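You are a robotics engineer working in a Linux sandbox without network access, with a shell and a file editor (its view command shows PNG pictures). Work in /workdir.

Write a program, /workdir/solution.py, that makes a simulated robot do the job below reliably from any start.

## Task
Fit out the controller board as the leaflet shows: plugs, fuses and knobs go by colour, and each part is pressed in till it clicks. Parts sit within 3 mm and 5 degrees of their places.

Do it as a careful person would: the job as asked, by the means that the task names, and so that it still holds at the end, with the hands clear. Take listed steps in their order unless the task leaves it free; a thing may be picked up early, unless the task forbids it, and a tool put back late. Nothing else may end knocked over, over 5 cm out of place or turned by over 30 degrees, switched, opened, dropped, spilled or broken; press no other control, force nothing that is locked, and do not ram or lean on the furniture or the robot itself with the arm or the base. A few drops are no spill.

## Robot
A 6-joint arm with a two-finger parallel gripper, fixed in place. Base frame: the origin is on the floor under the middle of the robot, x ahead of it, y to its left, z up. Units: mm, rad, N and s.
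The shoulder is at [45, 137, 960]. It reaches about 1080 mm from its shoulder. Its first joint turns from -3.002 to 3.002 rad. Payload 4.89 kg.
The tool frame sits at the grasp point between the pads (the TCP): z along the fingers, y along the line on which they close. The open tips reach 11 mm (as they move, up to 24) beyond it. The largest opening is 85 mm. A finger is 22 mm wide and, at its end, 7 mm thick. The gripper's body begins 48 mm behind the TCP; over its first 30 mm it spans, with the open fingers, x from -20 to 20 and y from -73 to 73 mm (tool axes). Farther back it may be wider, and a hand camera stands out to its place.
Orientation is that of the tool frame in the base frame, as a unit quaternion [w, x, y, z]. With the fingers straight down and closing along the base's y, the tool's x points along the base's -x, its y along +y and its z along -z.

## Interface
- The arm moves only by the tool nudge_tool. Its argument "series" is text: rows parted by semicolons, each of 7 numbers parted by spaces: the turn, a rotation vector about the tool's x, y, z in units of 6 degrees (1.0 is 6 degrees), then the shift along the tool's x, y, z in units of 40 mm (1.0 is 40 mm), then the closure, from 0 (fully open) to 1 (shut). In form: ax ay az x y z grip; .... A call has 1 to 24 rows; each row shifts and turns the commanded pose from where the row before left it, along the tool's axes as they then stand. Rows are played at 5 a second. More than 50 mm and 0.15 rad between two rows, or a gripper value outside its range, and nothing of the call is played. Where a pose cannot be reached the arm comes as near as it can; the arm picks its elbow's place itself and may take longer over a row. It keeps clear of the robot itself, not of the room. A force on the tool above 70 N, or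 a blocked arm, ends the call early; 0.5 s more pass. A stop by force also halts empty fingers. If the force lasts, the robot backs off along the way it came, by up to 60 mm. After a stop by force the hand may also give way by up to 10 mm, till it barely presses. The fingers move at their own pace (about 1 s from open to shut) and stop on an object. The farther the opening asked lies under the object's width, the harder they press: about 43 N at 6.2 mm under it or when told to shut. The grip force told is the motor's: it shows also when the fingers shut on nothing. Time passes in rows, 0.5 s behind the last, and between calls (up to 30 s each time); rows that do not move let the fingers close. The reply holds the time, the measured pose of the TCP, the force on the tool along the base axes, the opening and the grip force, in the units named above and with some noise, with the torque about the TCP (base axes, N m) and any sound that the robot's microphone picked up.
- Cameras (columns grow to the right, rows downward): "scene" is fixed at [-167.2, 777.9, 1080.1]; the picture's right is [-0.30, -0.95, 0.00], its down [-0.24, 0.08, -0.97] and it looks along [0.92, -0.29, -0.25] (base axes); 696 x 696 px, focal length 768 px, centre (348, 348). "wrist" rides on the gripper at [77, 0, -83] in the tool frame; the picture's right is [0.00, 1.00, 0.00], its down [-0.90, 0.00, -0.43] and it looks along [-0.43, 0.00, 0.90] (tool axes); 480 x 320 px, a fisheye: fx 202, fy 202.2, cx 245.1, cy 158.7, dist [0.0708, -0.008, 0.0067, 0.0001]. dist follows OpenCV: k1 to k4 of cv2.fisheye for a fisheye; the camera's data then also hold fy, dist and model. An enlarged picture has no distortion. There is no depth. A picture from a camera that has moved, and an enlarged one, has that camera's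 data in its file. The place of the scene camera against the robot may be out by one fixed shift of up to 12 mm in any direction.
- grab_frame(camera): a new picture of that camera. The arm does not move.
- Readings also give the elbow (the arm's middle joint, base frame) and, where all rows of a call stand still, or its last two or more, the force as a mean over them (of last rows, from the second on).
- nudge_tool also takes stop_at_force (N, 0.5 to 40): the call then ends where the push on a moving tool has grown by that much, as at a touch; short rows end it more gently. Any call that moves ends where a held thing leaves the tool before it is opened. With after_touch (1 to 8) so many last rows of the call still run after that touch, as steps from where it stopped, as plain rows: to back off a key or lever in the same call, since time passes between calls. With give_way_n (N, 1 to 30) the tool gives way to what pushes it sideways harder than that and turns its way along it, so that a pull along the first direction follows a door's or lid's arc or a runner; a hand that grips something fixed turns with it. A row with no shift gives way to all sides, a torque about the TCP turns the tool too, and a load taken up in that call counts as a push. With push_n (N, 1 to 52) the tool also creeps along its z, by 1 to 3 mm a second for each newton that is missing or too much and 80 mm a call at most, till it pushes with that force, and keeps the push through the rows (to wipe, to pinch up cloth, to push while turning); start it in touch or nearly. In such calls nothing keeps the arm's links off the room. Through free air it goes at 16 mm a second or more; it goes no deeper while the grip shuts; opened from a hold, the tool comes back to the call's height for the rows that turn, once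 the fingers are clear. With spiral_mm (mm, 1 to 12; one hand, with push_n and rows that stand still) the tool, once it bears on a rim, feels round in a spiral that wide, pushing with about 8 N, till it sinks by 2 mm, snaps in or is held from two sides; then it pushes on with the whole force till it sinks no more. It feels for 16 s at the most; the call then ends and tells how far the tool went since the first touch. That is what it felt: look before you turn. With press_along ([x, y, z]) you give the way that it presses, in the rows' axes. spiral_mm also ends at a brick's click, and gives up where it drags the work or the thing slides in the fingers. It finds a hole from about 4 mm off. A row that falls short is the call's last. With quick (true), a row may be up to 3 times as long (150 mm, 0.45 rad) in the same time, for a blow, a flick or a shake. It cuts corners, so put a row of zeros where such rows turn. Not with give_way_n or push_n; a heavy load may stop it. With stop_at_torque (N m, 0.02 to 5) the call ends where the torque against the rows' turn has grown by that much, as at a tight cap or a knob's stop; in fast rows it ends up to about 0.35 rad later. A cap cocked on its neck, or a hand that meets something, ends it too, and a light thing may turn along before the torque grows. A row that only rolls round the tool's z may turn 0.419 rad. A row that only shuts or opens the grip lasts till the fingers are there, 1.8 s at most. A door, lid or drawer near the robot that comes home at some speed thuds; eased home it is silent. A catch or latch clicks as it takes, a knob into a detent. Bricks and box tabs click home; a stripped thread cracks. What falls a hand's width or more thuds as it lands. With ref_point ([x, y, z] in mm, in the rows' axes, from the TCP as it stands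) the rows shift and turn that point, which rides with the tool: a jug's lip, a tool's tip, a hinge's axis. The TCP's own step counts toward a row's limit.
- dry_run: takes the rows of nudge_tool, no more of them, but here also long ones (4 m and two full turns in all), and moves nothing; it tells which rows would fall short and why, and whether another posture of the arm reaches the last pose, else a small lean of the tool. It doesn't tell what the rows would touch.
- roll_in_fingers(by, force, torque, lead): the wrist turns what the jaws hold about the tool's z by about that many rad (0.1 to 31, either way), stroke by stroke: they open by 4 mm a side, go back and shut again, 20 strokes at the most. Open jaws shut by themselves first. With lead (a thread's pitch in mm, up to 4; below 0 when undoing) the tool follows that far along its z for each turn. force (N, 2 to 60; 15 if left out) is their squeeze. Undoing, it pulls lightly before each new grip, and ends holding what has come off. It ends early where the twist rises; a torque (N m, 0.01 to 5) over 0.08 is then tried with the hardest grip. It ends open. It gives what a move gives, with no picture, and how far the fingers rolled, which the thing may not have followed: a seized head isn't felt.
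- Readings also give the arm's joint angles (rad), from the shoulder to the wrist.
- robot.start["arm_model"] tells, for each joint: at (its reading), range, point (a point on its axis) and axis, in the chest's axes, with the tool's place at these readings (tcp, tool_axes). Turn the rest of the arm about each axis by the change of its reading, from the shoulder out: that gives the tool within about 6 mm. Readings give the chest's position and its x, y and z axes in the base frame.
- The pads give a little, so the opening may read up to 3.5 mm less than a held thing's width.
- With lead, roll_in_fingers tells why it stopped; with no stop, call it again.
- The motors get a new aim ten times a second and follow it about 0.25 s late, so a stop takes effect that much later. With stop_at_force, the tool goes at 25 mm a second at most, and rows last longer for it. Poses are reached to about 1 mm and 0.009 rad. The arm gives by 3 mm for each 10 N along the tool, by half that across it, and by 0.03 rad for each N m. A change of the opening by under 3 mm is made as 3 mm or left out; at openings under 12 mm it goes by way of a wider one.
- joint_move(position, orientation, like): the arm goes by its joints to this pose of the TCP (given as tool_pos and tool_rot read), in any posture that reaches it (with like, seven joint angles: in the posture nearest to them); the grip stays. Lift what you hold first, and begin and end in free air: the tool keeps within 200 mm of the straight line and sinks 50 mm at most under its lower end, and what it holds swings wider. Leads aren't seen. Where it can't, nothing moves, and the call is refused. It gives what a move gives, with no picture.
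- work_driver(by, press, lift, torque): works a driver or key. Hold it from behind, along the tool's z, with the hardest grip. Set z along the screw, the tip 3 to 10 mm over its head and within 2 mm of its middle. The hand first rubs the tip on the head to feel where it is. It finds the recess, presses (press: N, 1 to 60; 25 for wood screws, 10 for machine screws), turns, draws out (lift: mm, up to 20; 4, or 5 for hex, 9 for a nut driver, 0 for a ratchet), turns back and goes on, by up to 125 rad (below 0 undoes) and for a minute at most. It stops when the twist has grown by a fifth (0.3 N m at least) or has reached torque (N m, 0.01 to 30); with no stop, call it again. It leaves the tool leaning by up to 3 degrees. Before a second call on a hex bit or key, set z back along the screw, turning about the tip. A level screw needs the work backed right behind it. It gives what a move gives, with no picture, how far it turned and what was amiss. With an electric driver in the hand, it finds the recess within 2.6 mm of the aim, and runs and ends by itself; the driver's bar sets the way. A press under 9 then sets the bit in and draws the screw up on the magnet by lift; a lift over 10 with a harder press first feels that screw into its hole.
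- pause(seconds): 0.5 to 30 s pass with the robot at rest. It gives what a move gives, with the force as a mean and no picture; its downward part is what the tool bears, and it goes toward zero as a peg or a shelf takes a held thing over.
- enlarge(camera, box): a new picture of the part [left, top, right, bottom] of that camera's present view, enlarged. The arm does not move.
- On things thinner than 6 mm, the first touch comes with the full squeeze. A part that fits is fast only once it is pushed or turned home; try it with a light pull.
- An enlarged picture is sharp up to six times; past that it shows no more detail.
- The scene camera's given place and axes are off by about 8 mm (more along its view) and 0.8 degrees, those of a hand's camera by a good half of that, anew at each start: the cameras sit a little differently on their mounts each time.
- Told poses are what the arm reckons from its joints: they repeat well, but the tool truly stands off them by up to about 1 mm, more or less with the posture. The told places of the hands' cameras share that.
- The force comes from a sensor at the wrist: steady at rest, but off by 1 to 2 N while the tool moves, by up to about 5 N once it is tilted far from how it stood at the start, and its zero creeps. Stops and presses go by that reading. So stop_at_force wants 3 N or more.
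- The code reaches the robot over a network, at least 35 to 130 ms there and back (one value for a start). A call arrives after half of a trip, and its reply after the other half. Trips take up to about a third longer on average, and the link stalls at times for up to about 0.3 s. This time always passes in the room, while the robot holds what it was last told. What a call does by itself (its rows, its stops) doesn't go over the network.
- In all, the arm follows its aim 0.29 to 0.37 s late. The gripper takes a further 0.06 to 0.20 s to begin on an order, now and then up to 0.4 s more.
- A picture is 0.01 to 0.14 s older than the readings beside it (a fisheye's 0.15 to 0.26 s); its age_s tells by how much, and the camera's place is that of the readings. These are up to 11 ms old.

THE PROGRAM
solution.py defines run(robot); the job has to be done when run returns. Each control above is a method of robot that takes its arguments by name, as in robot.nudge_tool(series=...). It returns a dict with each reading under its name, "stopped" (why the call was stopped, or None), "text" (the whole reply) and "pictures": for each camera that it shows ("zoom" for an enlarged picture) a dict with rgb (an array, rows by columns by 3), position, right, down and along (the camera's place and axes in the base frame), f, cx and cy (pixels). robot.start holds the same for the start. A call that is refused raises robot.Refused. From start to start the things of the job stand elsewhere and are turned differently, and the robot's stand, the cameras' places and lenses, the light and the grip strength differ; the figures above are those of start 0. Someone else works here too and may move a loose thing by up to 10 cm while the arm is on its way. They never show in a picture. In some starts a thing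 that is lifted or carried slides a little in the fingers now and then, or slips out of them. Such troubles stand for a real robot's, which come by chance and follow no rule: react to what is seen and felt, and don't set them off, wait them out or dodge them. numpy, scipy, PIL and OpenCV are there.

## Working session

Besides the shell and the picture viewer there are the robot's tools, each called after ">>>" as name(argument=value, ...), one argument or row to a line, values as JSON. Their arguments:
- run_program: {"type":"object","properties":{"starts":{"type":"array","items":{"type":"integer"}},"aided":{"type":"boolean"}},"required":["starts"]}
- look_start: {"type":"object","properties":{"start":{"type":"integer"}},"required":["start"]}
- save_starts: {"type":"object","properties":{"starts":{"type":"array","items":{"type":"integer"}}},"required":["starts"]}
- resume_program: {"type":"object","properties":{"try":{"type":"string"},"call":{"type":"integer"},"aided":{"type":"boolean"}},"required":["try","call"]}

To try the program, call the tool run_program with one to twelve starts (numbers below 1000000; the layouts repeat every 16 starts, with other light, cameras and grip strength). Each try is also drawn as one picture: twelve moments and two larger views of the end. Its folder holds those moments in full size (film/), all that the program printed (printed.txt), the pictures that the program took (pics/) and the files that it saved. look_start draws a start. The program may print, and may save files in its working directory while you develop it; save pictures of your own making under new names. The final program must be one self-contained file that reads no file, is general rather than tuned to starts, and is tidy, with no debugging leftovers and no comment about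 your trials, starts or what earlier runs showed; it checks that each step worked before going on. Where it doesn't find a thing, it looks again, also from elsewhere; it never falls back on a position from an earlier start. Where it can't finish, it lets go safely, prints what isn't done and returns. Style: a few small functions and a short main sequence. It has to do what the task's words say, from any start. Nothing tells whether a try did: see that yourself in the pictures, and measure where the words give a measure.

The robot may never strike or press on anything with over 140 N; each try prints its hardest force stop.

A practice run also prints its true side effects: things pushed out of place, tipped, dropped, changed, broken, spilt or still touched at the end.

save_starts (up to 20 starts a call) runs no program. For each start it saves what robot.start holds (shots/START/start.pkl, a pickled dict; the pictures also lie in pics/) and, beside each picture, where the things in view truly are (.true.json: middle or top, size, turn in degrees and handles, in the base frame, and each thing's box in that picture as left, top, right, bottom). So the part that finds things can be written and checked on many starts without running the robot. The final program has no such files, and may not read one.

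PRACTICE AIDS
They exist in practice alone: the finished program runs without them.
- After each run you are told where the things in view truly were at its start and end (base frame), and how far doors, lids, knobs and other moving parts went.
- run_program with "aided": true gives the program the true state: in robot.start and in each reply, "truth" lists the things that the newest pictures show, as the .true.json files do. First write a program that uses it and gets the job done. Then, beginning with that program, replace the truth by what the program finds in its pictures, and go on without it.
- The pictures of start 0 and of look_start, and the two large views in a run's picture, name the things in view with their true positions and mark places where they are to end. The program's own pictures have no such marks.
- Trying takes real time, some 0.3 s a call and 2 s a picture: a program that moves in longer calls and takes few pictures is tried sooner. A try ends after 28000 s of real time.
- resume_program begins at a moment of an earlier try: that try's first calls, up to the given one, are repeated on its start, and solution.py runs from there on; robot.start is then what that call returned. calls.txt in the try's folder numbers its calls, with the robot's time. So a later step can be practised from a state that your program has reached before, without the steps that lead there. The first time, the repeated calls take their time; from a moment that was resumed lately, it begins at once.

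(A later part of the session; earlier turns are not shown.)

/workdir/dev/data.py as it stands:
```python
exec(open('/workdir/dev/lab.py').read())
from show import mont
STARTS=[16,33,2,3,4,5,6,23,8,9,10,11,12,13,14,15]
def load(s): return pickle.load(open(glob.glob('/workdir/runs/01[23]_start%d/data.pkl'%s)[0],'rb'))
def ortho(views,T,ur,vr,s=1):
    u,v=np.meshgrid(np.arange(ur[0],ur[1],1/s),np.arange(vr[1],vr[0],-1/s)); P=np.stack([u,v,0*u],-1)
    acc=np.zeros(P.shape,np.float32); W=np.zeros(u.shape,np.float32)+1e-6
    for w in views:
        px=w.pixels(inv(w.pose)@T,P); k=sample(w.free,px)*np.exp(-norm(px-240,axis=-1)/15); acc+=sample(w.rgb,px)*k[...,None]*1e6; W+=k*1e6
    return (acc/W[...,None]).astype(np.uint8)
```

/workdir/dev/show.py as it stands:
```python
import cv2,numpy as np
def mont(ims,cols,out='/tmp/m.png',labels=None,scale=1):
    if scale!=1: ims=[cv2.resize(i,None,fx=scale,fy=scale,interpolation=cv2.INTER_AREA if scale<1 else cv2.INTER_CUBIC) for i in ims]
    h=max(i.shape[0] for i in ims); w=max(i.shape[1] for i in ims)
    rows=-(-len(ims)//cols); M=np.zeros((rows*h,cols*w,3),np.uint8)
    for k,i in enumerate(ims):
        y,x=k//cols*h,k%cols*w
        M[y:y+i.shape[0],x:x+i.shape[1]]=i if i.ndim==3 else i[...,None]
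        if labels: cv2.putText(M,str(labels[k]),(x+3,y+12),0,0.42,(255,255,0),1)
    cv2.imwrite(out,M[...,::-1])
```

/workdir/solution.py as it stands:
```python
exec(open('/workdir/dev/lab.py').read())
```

```bash
cd /workdir/runs; cp ../dev/solution_021.py ../solution.py; grep -n -B22 -A25 "raised at" 022_start214/log.txt | cut -c1-190; echo; echo ======; grep -v "      \.\|keep" 022_start216/log.txt | grep -n -B8 -A6 "raised at" | cut -c1-190
```

```text
187- 371.7       . 16 {'stop_at_force': 28} [15.91 55.38 58.23] F [-1.21 -7.71 27.4 ] w 23.7  {'heard': 'snap'}
188- 371.7 pressed [-0.02 -0.06 -0.38] 1
189- 373.7       . 1  [15.92 55.52 58.33] F [ 0.21 -0.5  -0.5 ] w 28.9  
190- 375.2       . 4  [15.77 55.38 72.63] F [-0.14 -1.13 -0.3 ] w 28.9  
191- 377.1       . 1  [15.77 55.38 72.83] F [-0.07 -0.78 -0.5 ] w 84.8  
192- 382.0       . 21  [-156.79  105.66   94.03] F [-0.71 -1.13  0.1 ] w 84.8  
193- 386.5       . 19  [-191.88   87.02   82.83] F [-1.2   0.92  0.4 ] w 84.8  
194- 392.1       . 25  [-196.48   84.55   79.53] F [0.35 0.92 0.3 ] w 84.8  
195- 393.0       . 25  [-196.48   84.55   79.73] F [0.43 0.99 0.3 ] w 84.8  
196- 393.0 inspect grey plug [-154.  105.   10.] 1196 0.8 [-0.28  0.87 -0.26  0.01  0.02  0.  ]
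197- 393.0       keep 18 inspect
198- 393.0 move grey plug (0.17, False, 31, array([146., -21.,  14.]), [6, 15], 0.3)
199- 395.8       . 1  [-196.48   84.55   79.63] F [0.35 1.06 0.2 ] w 38.5  
200- 401.3       . 26  [-156.78  112.73   60.63] F [-0.35  0.07 -0.2 ] w 38.5  
201- 402.4       . 26  [-156.85  112.8    60.93] F [-0.21 -0.07 -0.6 ] w 38.5  
202- 402.4 before 0.76 [-0.1   0.42  0.05]
203- 402.4       keep 19 before
204- 404.4       . 6 {'stop_at_force': 6} [-155.3   114.49   45.03] F [-0.5  -0.49  0.4 ] w 38.5  
205- 406.7       . 8 {'stop_at_force': 5} [-153.53  112.73   32.33] F [-0.85 -0.85  0.1 ] w 38.5  
206- 408.0       . 1  [-153.67  112.73   32.43] F [-0.57 -1.13 -0.1 ] w 31.7  
207- 408.0 gripped 31.7 [-0.32  0.72  0.72  0.   -0.01  0.  ]
208- 409.3       . 3  [-155.86  113.36   48.13] F [-1.13  0.   -0.5 ] w 31.7  
209: 409.3    raised at travel < hover < set_down < advance < fit
210- 409.3       keep 20 noway
211- 409.3 TROUBLE grey plug there is no way there
212- 414.8       . 30  [ -25.61 -128.79   82.13] F [-0.28 -0.85 -0.2 ] w 31.7  
213- 416.7       . 30  [ -18.19 -142.44   58.83] F [-0.42 -0.85 -0.4 ] w 31.7  
214- 419.2       . 9 {'stop_at_force': 4} [ -17.77 -141.59   38.63] F [-0.   -0.99 -0.3 ] w 31.7  
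215- 421.1       . 8 {'stop_at_force': 3} [ -18.33 -140.04   31.93] F [-0.28 -0.99  0.5 ] w 31.7 stopped in row 7: the force on the tool changed by as much as was aske 
216- 422.4       . 1  [ -18.33 -140.04   31.93] F [-0.21 -1.06  0.3 ] w 37.2  
217- 423.9       . 4  [ -15.36 -140.75   61.73] F [-0.57 -0.57 -0.2 ] w 37.2  
218- 425.6       . 1  [ -15.58 -140.68   61.93] F [-0.71 -0.57 -0.1 ] w 85.3  
219- 427.9       . 8  [ -27.16 -125.54   92.73] F [-0.35  0.07 -0.1 ] w 85.3  
220- 431.8       . 16  [  46.1  -115.98   60.63] F [-0.57 -2.4  -0.7 ] w 85.3  
221- 437.0       . 22  [   8.35 -106.47   84.73] F [-1.84 -1.27 -0.5 ] w 85.3  
222- 437.0       keep 21 inspect0
223- 437.0 inspect grey plug [ -18. -133.   10.] 1319 0.74 [-0.25 -8.1  -0.96 -0.33  0.02  0.08]
224- 437.0       keep 22 inspect
225- 437.0 move grey plug (0.43, True, 31, array([70., 55., 24.]), [39, 50], 0.8)
226- 440.0       . 1  [   8.35 -106.47   84.73] F [-1.84 -1.27 -0.5 ] w 38.5  
227- 445.5       . 29  [ -21.38 -144.21   95.13] F [ 1.06 -0.35 -0.1 ] w 38.5  
228- 447.2       . 29  [ -21.8  -145.2    56.53] F [ 0.78 -0.21  0.5 ] w 38.5  
229- 447.2 before 0.79 [0.07 0.25 0.5 ]
230- 447.2       keep 23 before
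231- 449.2       . 6 {'stop_at_force': 6} [ -21.87 -145.55   41.33] F [ 0.5   0.64 -0.1 ] w 38.5  
232- 451.3       . 7 {'stop_at_force': 5} [ -21.94 -145.62   28.63] F [0.71 0.28 0.6 ] w 38.5  
233- 452.6       . 1  [ -21.94 -145.62   28.73] F [0.78 0.35 0.9 ] w 31.2  
234- 452.6 gripped 31.2 [ 0.42 -0.    0.46 -0.01 -0.    0.  ]

======
73- 453.5 gripped 22.0 [ 0.11  0.27  0.32 -0.   -0.   -0.  ]
74- 462.6 in hand [0.62] [-0.23  0.   -0.37 -0.49  0.01 -0.06]
75- 462.6 board 0.86 [-0.26  0.01 -0.01]
76- 465.9 touch [0.2  0.09 5.98]
77- 469.6 pressed [ 0.41 -0.4  -1.42] 1
78- 484.6 inspect white relay [-333.   -1.   11.] 1216 0.79 [ 0.28  0.06 -0.19 -0.02 -0.02 -0.  ]
79- 484.6 move white relay (0.78, True, 22, array([-48.,   6.,  23.]), [48, 40], 0.6)
80- 496.1 before 0.07 [ 0.15 -0.07 -0.23]
81: 496.1    raised at take < advance < fit < run < <module>
82- 496.1 TROUBLE white relay the part has moved
83- 513.5 inspect white relay [-333.   -1.   11.] -121 0.12 [ 5.04  5.08 12.51 -2.14  2.19 -0.24]
84- 530.4 still white relay 3 0.9156013 973.309814453125
85- 530.4 still purple card 0 0 0.0
86- 530.4 still purple card 0 0 0.0
87- 530.4 still red fuse 4 0.9478653 434.67645263671875
--
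169-1026.5 in hand [0.44, 0.73] [ 0.1   0.21  7.25  1.06 -0.02  0.06]
170-1026.5 board 0.63 [-0.15  0.24 -0.06]
171-1033.4 touch [-0.17  0.82 -2.79]
172-1035.9 pressed [-0.17  1.24 -3.29] 0
173-1038.2 in hand [0.64, 0.73] [-0.9  -1.01  0.19  0.08 -0.01 -0.01]
174-1038.2 board 0.59 [ 0.1  -0.05 -0.06]
175-1043.5 touch [ 0.22  0.72 -2.99]
176-1046.3 pressed [ 0.85  2.2  -3.19] 0
177:1048.6    raised at insert < advance < fit < run < <module>
178-1048.6 TROUBLE yellow fuse the part does not go in
179-1075.9 inspect yellow fuse [  -4. -128.    2.] 645 0.82 [-0.12  0.56 -0.3   0.   -0.01 -0.01]
180-1075.9 move yellow fuse (1.89, True, 19, array([-24., -46.,  24.]), [45, 45], 0.7)
181-1087.8 before 0.78 [-0.23 -0.2   0.23]
182-1093.3 gripped 19.4 [ 0.12 -0.59  0.78  0.    0.    0.  ]
183-1101.8 in hand [0.84] [ 0.    0.04  0.07  0.04 -0.   -0.01]
```

```bash
cd /workdir/runs; awk '$1>985 && $1<1062' 022_start216/log.txt | cut -c1-170; cat /workdir/dev/kv.py
```

```text
 990.2       . 29  [-31.87 -69.34  75.39] F [0.14 0.28 0.  ] w 19.8  
 991.9       . 29  [-23.95 -69.2   69.89] F [-0.14  0.14 -0.2 ] w 19.8  
 991.9 in hand [0.43, 0.73] [-0.11  5.03 -9.43 -0.26 -0.13 -0.08]
 991.9       keep 68 hand
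 994.2       . 6  [-24.44 -63.9   79.99] F [ 0.28 -0.14 -0.4 ] w 19.8  
 994.2 in hand [0.56] [ 0.17 -0.31  0.05 -0.03 -0.01 -0.01]
 994.2       keep 69 hand
 994.2 board 0.84 [-0.17 -0.   -0.01]
 994.2       keep 70 board
 999.3       . 21 {'stop_at_force': 4} [-23.86 -64.82  55.29] F [-0.35 -0.21  3.1 ] w 19.8  
 999.3 touch [ 0.23 -0.57 -2.35]
1001.8       . 9 {'stop_at_force': 24} [-23.44 -65.53  54.39] F [-0.99 -1.55 25.2 ] w 19.4  
1001.8 pressed [ 0.65 -1.28 -3.25] 0
1004.1       . 8  [-24.28 -63.26  68.59] F [ 0.    0.28 -0.5 ] w 19.4  
1004.1 in hand [0.52, 0.89] [-0.09  5.04 -5.92 -1.15 -0.01 -0.1 ]
1004.1       keep 71 hand
1010.1       . 41  [-24.19 -43.53  91.19] F [0.99 0.42 0.8 ] w 19.4  
1014.1       . 41  [-23.83 -33.42  86.19] F [ 1.41 -0.57  1.7 ] w 19.4  
1014.1 in hand [0.76] [-0.97 -0.19  0.07  0.07 -0.01  0.  ]
1014.1       keep 72 hand
1014.1 board 0.67 [ 0.32  0.41 -0.05]
1014.1       keep 73 board
1019.2       . 21 {'stop_at_force': 4} [-22.72 -33.49  59.09] F [ 1.84 -0.28  1.8 ] w 19.4  
1019.2 touch [ 0.06 -0.32 -4.6 ]
1021.6       . 9 {'stop_at_force': 27} [-22.5  -33.42  53.29] F [ 1.55 -1.27 11.5 ] w 19.4  
1021.6 pressed [  0.28  -0.25 -10.4 ] 0
1024.1       . 9  [-22.72 -33.63  81.69] F [ 1.34 -0.35  1.4 ] w 19.4  
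1024.1 in hand [0.59, 0.82] [ 0.13  5.29 -0.15 -0.25  0.01 -0.01]
1024.1       keep 74 hand
1026.5       . 6  [-23.64 -39.07  85.89] F [ 1.34 -0.07  1.2 ] w 19.4  
1026.5 in hand [0.44, 0.73] [ 0.1   0.21  7.25  1.06 -0.02  0.06]
1026.5       keep 75 hand
1026.5 board 0.63 [-0.15  0.24 -0.06]
1026.5       keep 76 board
1032.5       . 25 {'stop_at_force': 4} [-23.49 -36.01  53.69] F [ 1.63 -0.5   1.5 ] w 19.4  
1033.4       . 25 {'stop_at_force': 4} [-23.63 -36.01  53.69] F [ 1.34 -0.35  1.6 ] w 19.4  
1033.4 touch [-0.17  0.82 -2.79]
1035.9       . 11 {'stop_at_force': 30} [-23.63 -35.58  53.19] F [ 1.13 -0.28  5.1 ] w 19.4 stopped in row 9: the force on the tool changed by as much as was aske 
1035.9 pressed [-0.17  1.24 -3.29] 0
1038.2       . 8  [-23.28 -38.48  77.59] F [ 1.2  -0.21  1.5 ] w 19.4  
1038.2 in hand [0.64, 0.73] [-0.9  -1.01  0.19  0.08 -0.01 -0.01]
1038.2       keep 77 hand
1038.2 board 0.59 [ 0.1  -0.05 -0.06]
1038.2       keep 78 board
1043.5       . 21 {'stop_at_force': 4} [-21.92 -38.18  53.29] F [ 1.77 -0.21  1.7 ] w 19.4  
1043.5 touch [ 0.22  0.72 -2.99]
1046.3       . 12 {'stop_at_force': 33} [-21.28 -36.7   53.09] F [1.84 1.98 4.  ] w 19.4 stopped in row 11: the force on the tool changed by as much as was ask 
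1046.3 pressed [ 0.85  2.2  -3.19] 0
1048.6       . 8  [-22.41 -38.39  77.39] F [ 1.84 -0.28  1.6 ] w 19.4  
1048.6    raised at insert < advance < fit < run < <module>
1048.6 TROUBLE yellow fuse the part does not go in
1052.7       . 17  [  -4.49 -143.42   53.39] F [0.14 0.42 0.4 ] w 19.4  
1055.6       . 9 {'stop_at_force': 4} [  -3.5  -143.56   32.69] F [ 0.28 -0.14 -0.6 ] w 19.4  
1057.7       . 9 {'stop_at_force': 3} [  -4.   -143.49   25.79] F [-0.35 -0.21  0.5 ] w 19.4 stopped in row 8: the force on the tool changed by as much as was aske 
1059.0       . 1  [  -4.   -143.49   25.79] F [-0.14  0.28 -0.2 ] w 24.7  
1060.5       . 4  [  -4.   -143.35   55.69] F [ 0.14  0.42 -0.5 ] w 24.7  
exec(open('data.py').read())
K=kit(); run=glob.glob('/workdir/runs/'+sys.argv[1])[0]; ims=[];lab=[]
size=int(os.environ.get('S',380)); crop=int(os.environ.get('C',190))
for n in sys.argv[2:]:
    k=pickle.load(open(run+'/k%03d.pkl'%int(n.rstrip('r')),'rb'))
    for d in k['views']:
        v=unpack(d); v.rgb=(np.sqrt(v.rgb/255.)*255).astype(np.uint8)
        if k['T'] is None or n.endswith('r'): ims.append(cv2.resize(v.rgb,(size,size),interpolation=cv2.INTER_AREA))
        elif k['part'] is None: ims.append(cv2.resize(draw(v,BOARD,k['T']),(size,size),interpolation=cv2.INTER_AREA))
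        else: ims.append(draw(v,K[k['part']].shape,k['T'],crop,size))
        lab.append(n+' '+k['tag'])
mont(ims,min(len(ims),1520//size),labels=lab)
```

```bash
cd /workdir/dev; export OMP_NUM_THREADS=1 OPENBLAS_NUM_THREADS=1; awk '$1>955 && $1<991' ../runs/022_start216/log.txt | cut -c1-170; S=380 C=170 python3 kv.py 022_start216 68 69 71 72 74 75 77 68r
```

```text
 956.3       . 1  [-55.91 -67.61  78.49] F [-0.5  -0.07 -0.8 ] w 85.1  
 959.8       . 14  [-325.64 -104.52   76.69] F [ 0.28  0.99 -0.2 ] w 85.1  
 963.8       . 16  [-253.29  -93.92   47.99] F [ 0.28 -1.56  0.9 ] w 85.1  
 967.8       . 16  [-272.32  -33.94   77.59] F [ 0.64 -0.92  1.8 ] w 85.1  
 967.8 inspect yellow fuse [-316.  -56.    8.] 761 0.79 [ 0.23  0.24  0.24  0.   -0.01  0.02]
 967.8       keep 66 inspect
 967.8 move yellow fuse (1.8, True, 19, array([-24., -46.,  24.]), [40, 50], 0.8)
 970.5       . 1  [-272.89  -34.64   77.79] F [ 0.78 -0.64  1.4 ] w 25.5  
 975.9       . 31  [-312.52  -67.41   97.99] F [0.28 0.14 0.  ] w 25.5  
 978.0       . 31  [-316.48  -72.22   60.49] F [ 0.28  0.28 -0.1 ] w 25.5  
 978.0 before 0.91 [ 0.01 -0.01  0.19]
 978.0       keep 67 before
 980.0       . 6 {'stop_at_force': 6} [-317.47  -71.65   44.19] F [-0.07  0.35 -0.1 ] w 25.5  
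 982.1       . 7 {'stop_at_force': 5} [-316.55  -72.14   32.89] F [-0.07  0.5   0.  ] w 25.5  
 983.4       . 1  [-316.77  -72.22   31.99] F [0.21 0.49 0.  ] w 19.8  
 983.4 gripped 19.8 [ 0.37 -0.17  0.42 -0.    0.   -0.  ]
 984.7       . 3  [-316.77  -72.22   48.39] F [ 0.14  0.71 -0.5 ] w 19.8  
 990.2       . 29  [-31.87 -69.34  75.39] F [0.14 0.28 0.  ] w 19.8  
```

View /tmp/m.png

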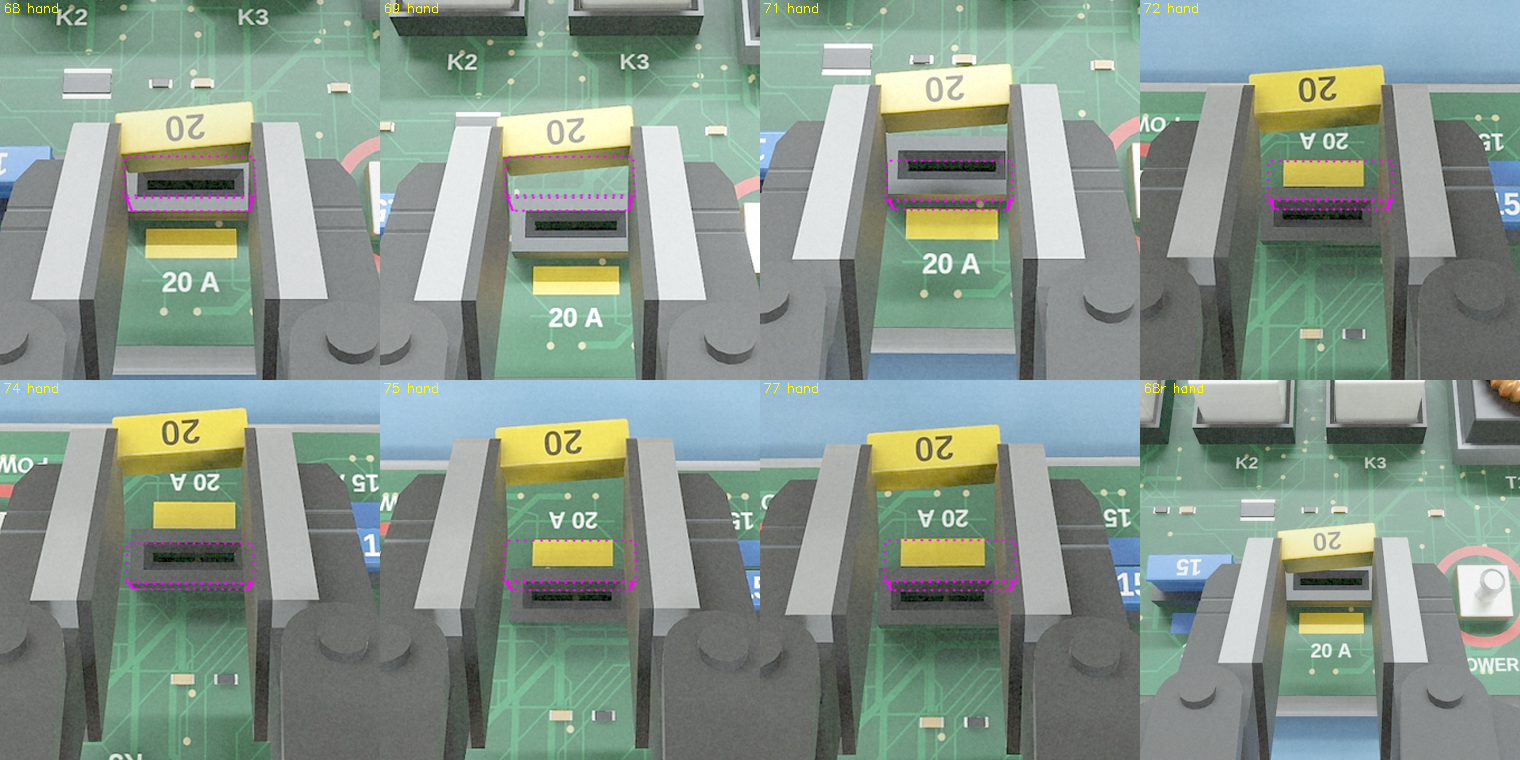

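```bash
cd /workdir/dev; ls -t *.py | head -20; cat data.py; cat $(ls -t t_hand*.py | head -1); for r in 019 020 022; do echo $r $(cat ../runs/${r}_*/log.txt | grep -c "in hand"); done; cat ../runs/02[02]_*/log.txt | grep "in hand" | grep "," | cut -c1-100 | head -80
```

```text
lab.py
solution_021.py
build.py
xdrop.py
t_seat.py
t_hand3.py
t_hand2.py
t_hand.py
xbase.py
t_plan.py
rp.py
prof.py
hold.py
sock.py
kv.py
v5.py
v4.py
v3.py
v2.py
t_close.py
exec(open('/workdir/dev/lab.py').read())
from show import mont
STARTS=[16,33,2,3,4,5,6,23,8,9,10,11,12,13,14,15]
def load(s): return pickle.load(open(glob.glob('/workdir/runs/01[23]_start%d/data.pkl'%s)[0],'rb'))
def ortho(views,T,ur,vr,s=1):
    u,v=np.meshgrid(np.arange(ur[0],ur[1],1/s),np.arange(vr[1],vr[0],-1/s)); P=np.stack([u,v,0*u],-1)
    acc=np.zeros(P.shape,np.float32); W=np.zeros(u.shape,np.float32)+1e-6
    for w in views:
        px=w.pixels(inv(w.pose)@T,P); k=sample(w.free,px)*np.exp(-norm(px-240,axis=-1)/15); acc+=sample(w.rgb,px)*k[...,None]*1e6; W+=k*1e6
    return (acc/W[...,None]).astype(np.uint8)
from t_hand import *
SL = pose(at=[(x,0,z) for x in np.arange(-10,10.1,2.5) for z in np.arange(-5,12.6,2.5)])
allsh={}
for s,n,k,expected in cases(sys.argv[1]):
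    part=K[k['part']]; view=unpack(k['views'][0]); H=k['hand']
    middle=moved(expected,part.shape.middle); pivot=pose(H[:3,:3],middle)
    slid=pivot@SL@inv(pivot)@expected
    doubt=(1,1,1,.008,.008,.008)
    T0,s0=sharpen(part,[view],expected,doubt)
    allsh.setdefault(part.kind.__name__,[]).append(round(float(s0),2))
    fits=[sharpen(part,[view],T,doubt) for T in slid]
    D=np.array([moved(T,part.shape.middle)-middle for T,_ in fits]); sh=np.array([f[1] for f in fits])
    b=(sh-0.01*norm(D,axis=1)).argmax()
    if sh[b]>s0+0.08 or s0<0.6: print(s,n,part.name,'%.2f'%s0,(moved(T0,part.shape.middle)-middle).round(1),'%.2f'%sh[b],D[b].round(1),'lean %d'%np.degrees(np.arccos(-H[2,2])))
for k,v in allsh.items(): print(k,sorted(v))
019 355
020 94
022 58
 353.1 in hand [0.91, 0.86] [ 0.33  0.07  0.05  0.01 -0.05  0.02]
 293.3 in hand [0.36, 0.81] [ 3.11  0.06 -1.    0.04 -0.74  0.1 ]
 303.9 in hand [0.88, 0.86] [ 0.12 -0.02 -0.11 -0.02 -0.05  0.02]
2667.0 in hand [0.77, 0.94] [ 0.2  -0.68 -3.24  0.86 -0.02 -0.05]
2678.5 in hand [0.8, 0.82] [-0.57 -0.01  0.07  0.04  0.    0.05]
2688.2 in hand [0.75, 0.89] [-0.68  7.13 -0.43 -1.94 -0.22  0.15]
 562.4 in hand [0.66, 0.91] [-0.68 -0.16  2.64  0.06 -0.01 -0.23]
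 571.8 in hand [0.48, 0.78] [-2.86  0.1   6.81 -0.06  0.17  0.01]
 963.8 in hand [0.34, 0.9] [-0.41 -1.02 -1.54  0.36  0.51  0.28]
 263.8 in hand [0.49, 0.83] [ 0.05 -1.41 -1.67  0.54 -0.16 -0.05]
 991.9 in hand [0.43, 0.73] [-0.11  5.03 -9.43 -0.26 -0.13 -0.08]
1004.1 in hand [0.52, 0.89] [-0.09  5.04 -5.92 -1.15 -0.01 -0.1 ]
1024.1 in hand [0.59, 0.82] [ 0.13  5.29 -0.15 -0.25  0.01 -0.01]
1026.5 in hand [0.44, 0.73] [ 0.1   0.21  7.25  1.06 -0.02  0.06]
1038.2 in hand [0.64, 0.73] [-0.9  -1.01  0.19  0.08 -0.01 -0.01]
```

```bash
cd /workdir/dev; cat t_hand.py; cat ../runs/019_*/log.txt | grep "in hand" | head -3; cat show.py | head -20
```

```text
exec(open('data.py').read())
import re
K=kit()
def cases(pat):
    for d in sorted(glob.glob('/workdir/runs/'+pat)):
        L=open(d+'/log.txt').read().split('\n'); first=False
        for i,l in enumerate(L):
            if 'gripped' in l: first=True
            if ' in hand ' in l and first:
                first=False
                v=np.array([float(x) for x in l.split('] [')[1].strip(' ]').split()]); n=int(L[i+1].split()[2])
                k=pickle.load(open(d+'/k%03d.pkl'%n,'rb'))
                yield d[-3:],n,k,k['T']@inv(step(v/(1,1,1,57,57,57)))
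SL = step(np.array([(x, 0, z, 0, angle, 0) for x in np.arange(-12, 13, 1.5) for z in np.arange(-12, 15, 1.5) for angle in (-0.12,0,0.12)]))
if __name__=='__main__':
  for s,n,k,expected in cases(sys.argv[1]):
    part=K[k['part']]; view=unpack(k['views'][0]); H=k['hand']
    middle=moved(expected,part.shape.middle); pivot=pose(H[:3,:3],middle)
    slid=pivot@SL@inv(pivot)@expected
    scores=likeness(part,[view],slid,1)-8*norm(SL[:,:3,3],axis=1)
    across=abs((inv(expected)@H)[:3,1]).round()
    doubt = np.where(np.r_[1 - across, across], (1, 1, 1, 0.05, 0.05, 0.05), (0.7, 0.7, 0.7, 0.02, 0.02, 0.02))
    fits=[sharpen(part,[view],T,doubt) for T in (expected,*slid[np.argsort(-scores)[:3]])]
    lk=likeness(part,[view],np.array([f[0] for f in fits]),0.3)
    def dd(T): 
        u=unstep(inv(expected@shift(*part.shape.middle))@T@shift(*part.shape.middle)); return '%.1f,%.0f'%(norm(u[:3]),norm(u[3:])*57)
    b=1+lk[1:].argmax(); dv=moved(fits[b][0],part.shape.middle)-middle
    if lk[b]>lk[0]*1.03 or fits[0][1]<0.65: print(s,n,part.name,' | '.join('%.2f %d (%s)'%(f[1],l,dd(f[0])) for f,l in zip(fits[:1]+[fits[b]],lk[[0,b]])),dv.round(1))
 199.5 in hand [0.82, 0.82, 0.65, 0.76, 0.55] [-0.2   0.01  0.    0.3  -0.03 -0.02]
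 255.6 in hand [0.99, 0.54, 0.4, 0.99, 0.57] [-0.34  0.31  0.54  0.37 -0.21 -0.15]
 298.2 in hand [0.84, 0.49, 0.64, 0.6, 0.4] [ 0.15  0.05  0.25 -0.05 -0.2  -0.03]
import cv2,numpy as np
def mont(ims,cols,out='/tmp/m.png',labels=None,scale=1):
    if scale!=1: ims=[cv2.resize(i,None,fx=scale,fy=scale,interpolation=cv2.INTER_AREA if scale<1 else cv2.INTER_CUBIC) for i in ims]
    h=max(i.shape[0] for i in ims); w=max(i.shape[1] for i in ims)
    rows=-(-len(ims)//cols); M=np.zeros((rows*h,cols*w,3),np.uint8)
    for k,i in enumerate(ims):
        y,x=k//cols*h,k%cols*w
        M[y:y+i.shape[0],x:x+i.shape[1]]=i if i.ndim==3 else i[...,None]
        if labels: cv2.putText(M,str(labels[k]),(x+3,y+12),0,0.42,(255,255,0),1)
    cv2.imwrite(out,M[...,::-1])
```

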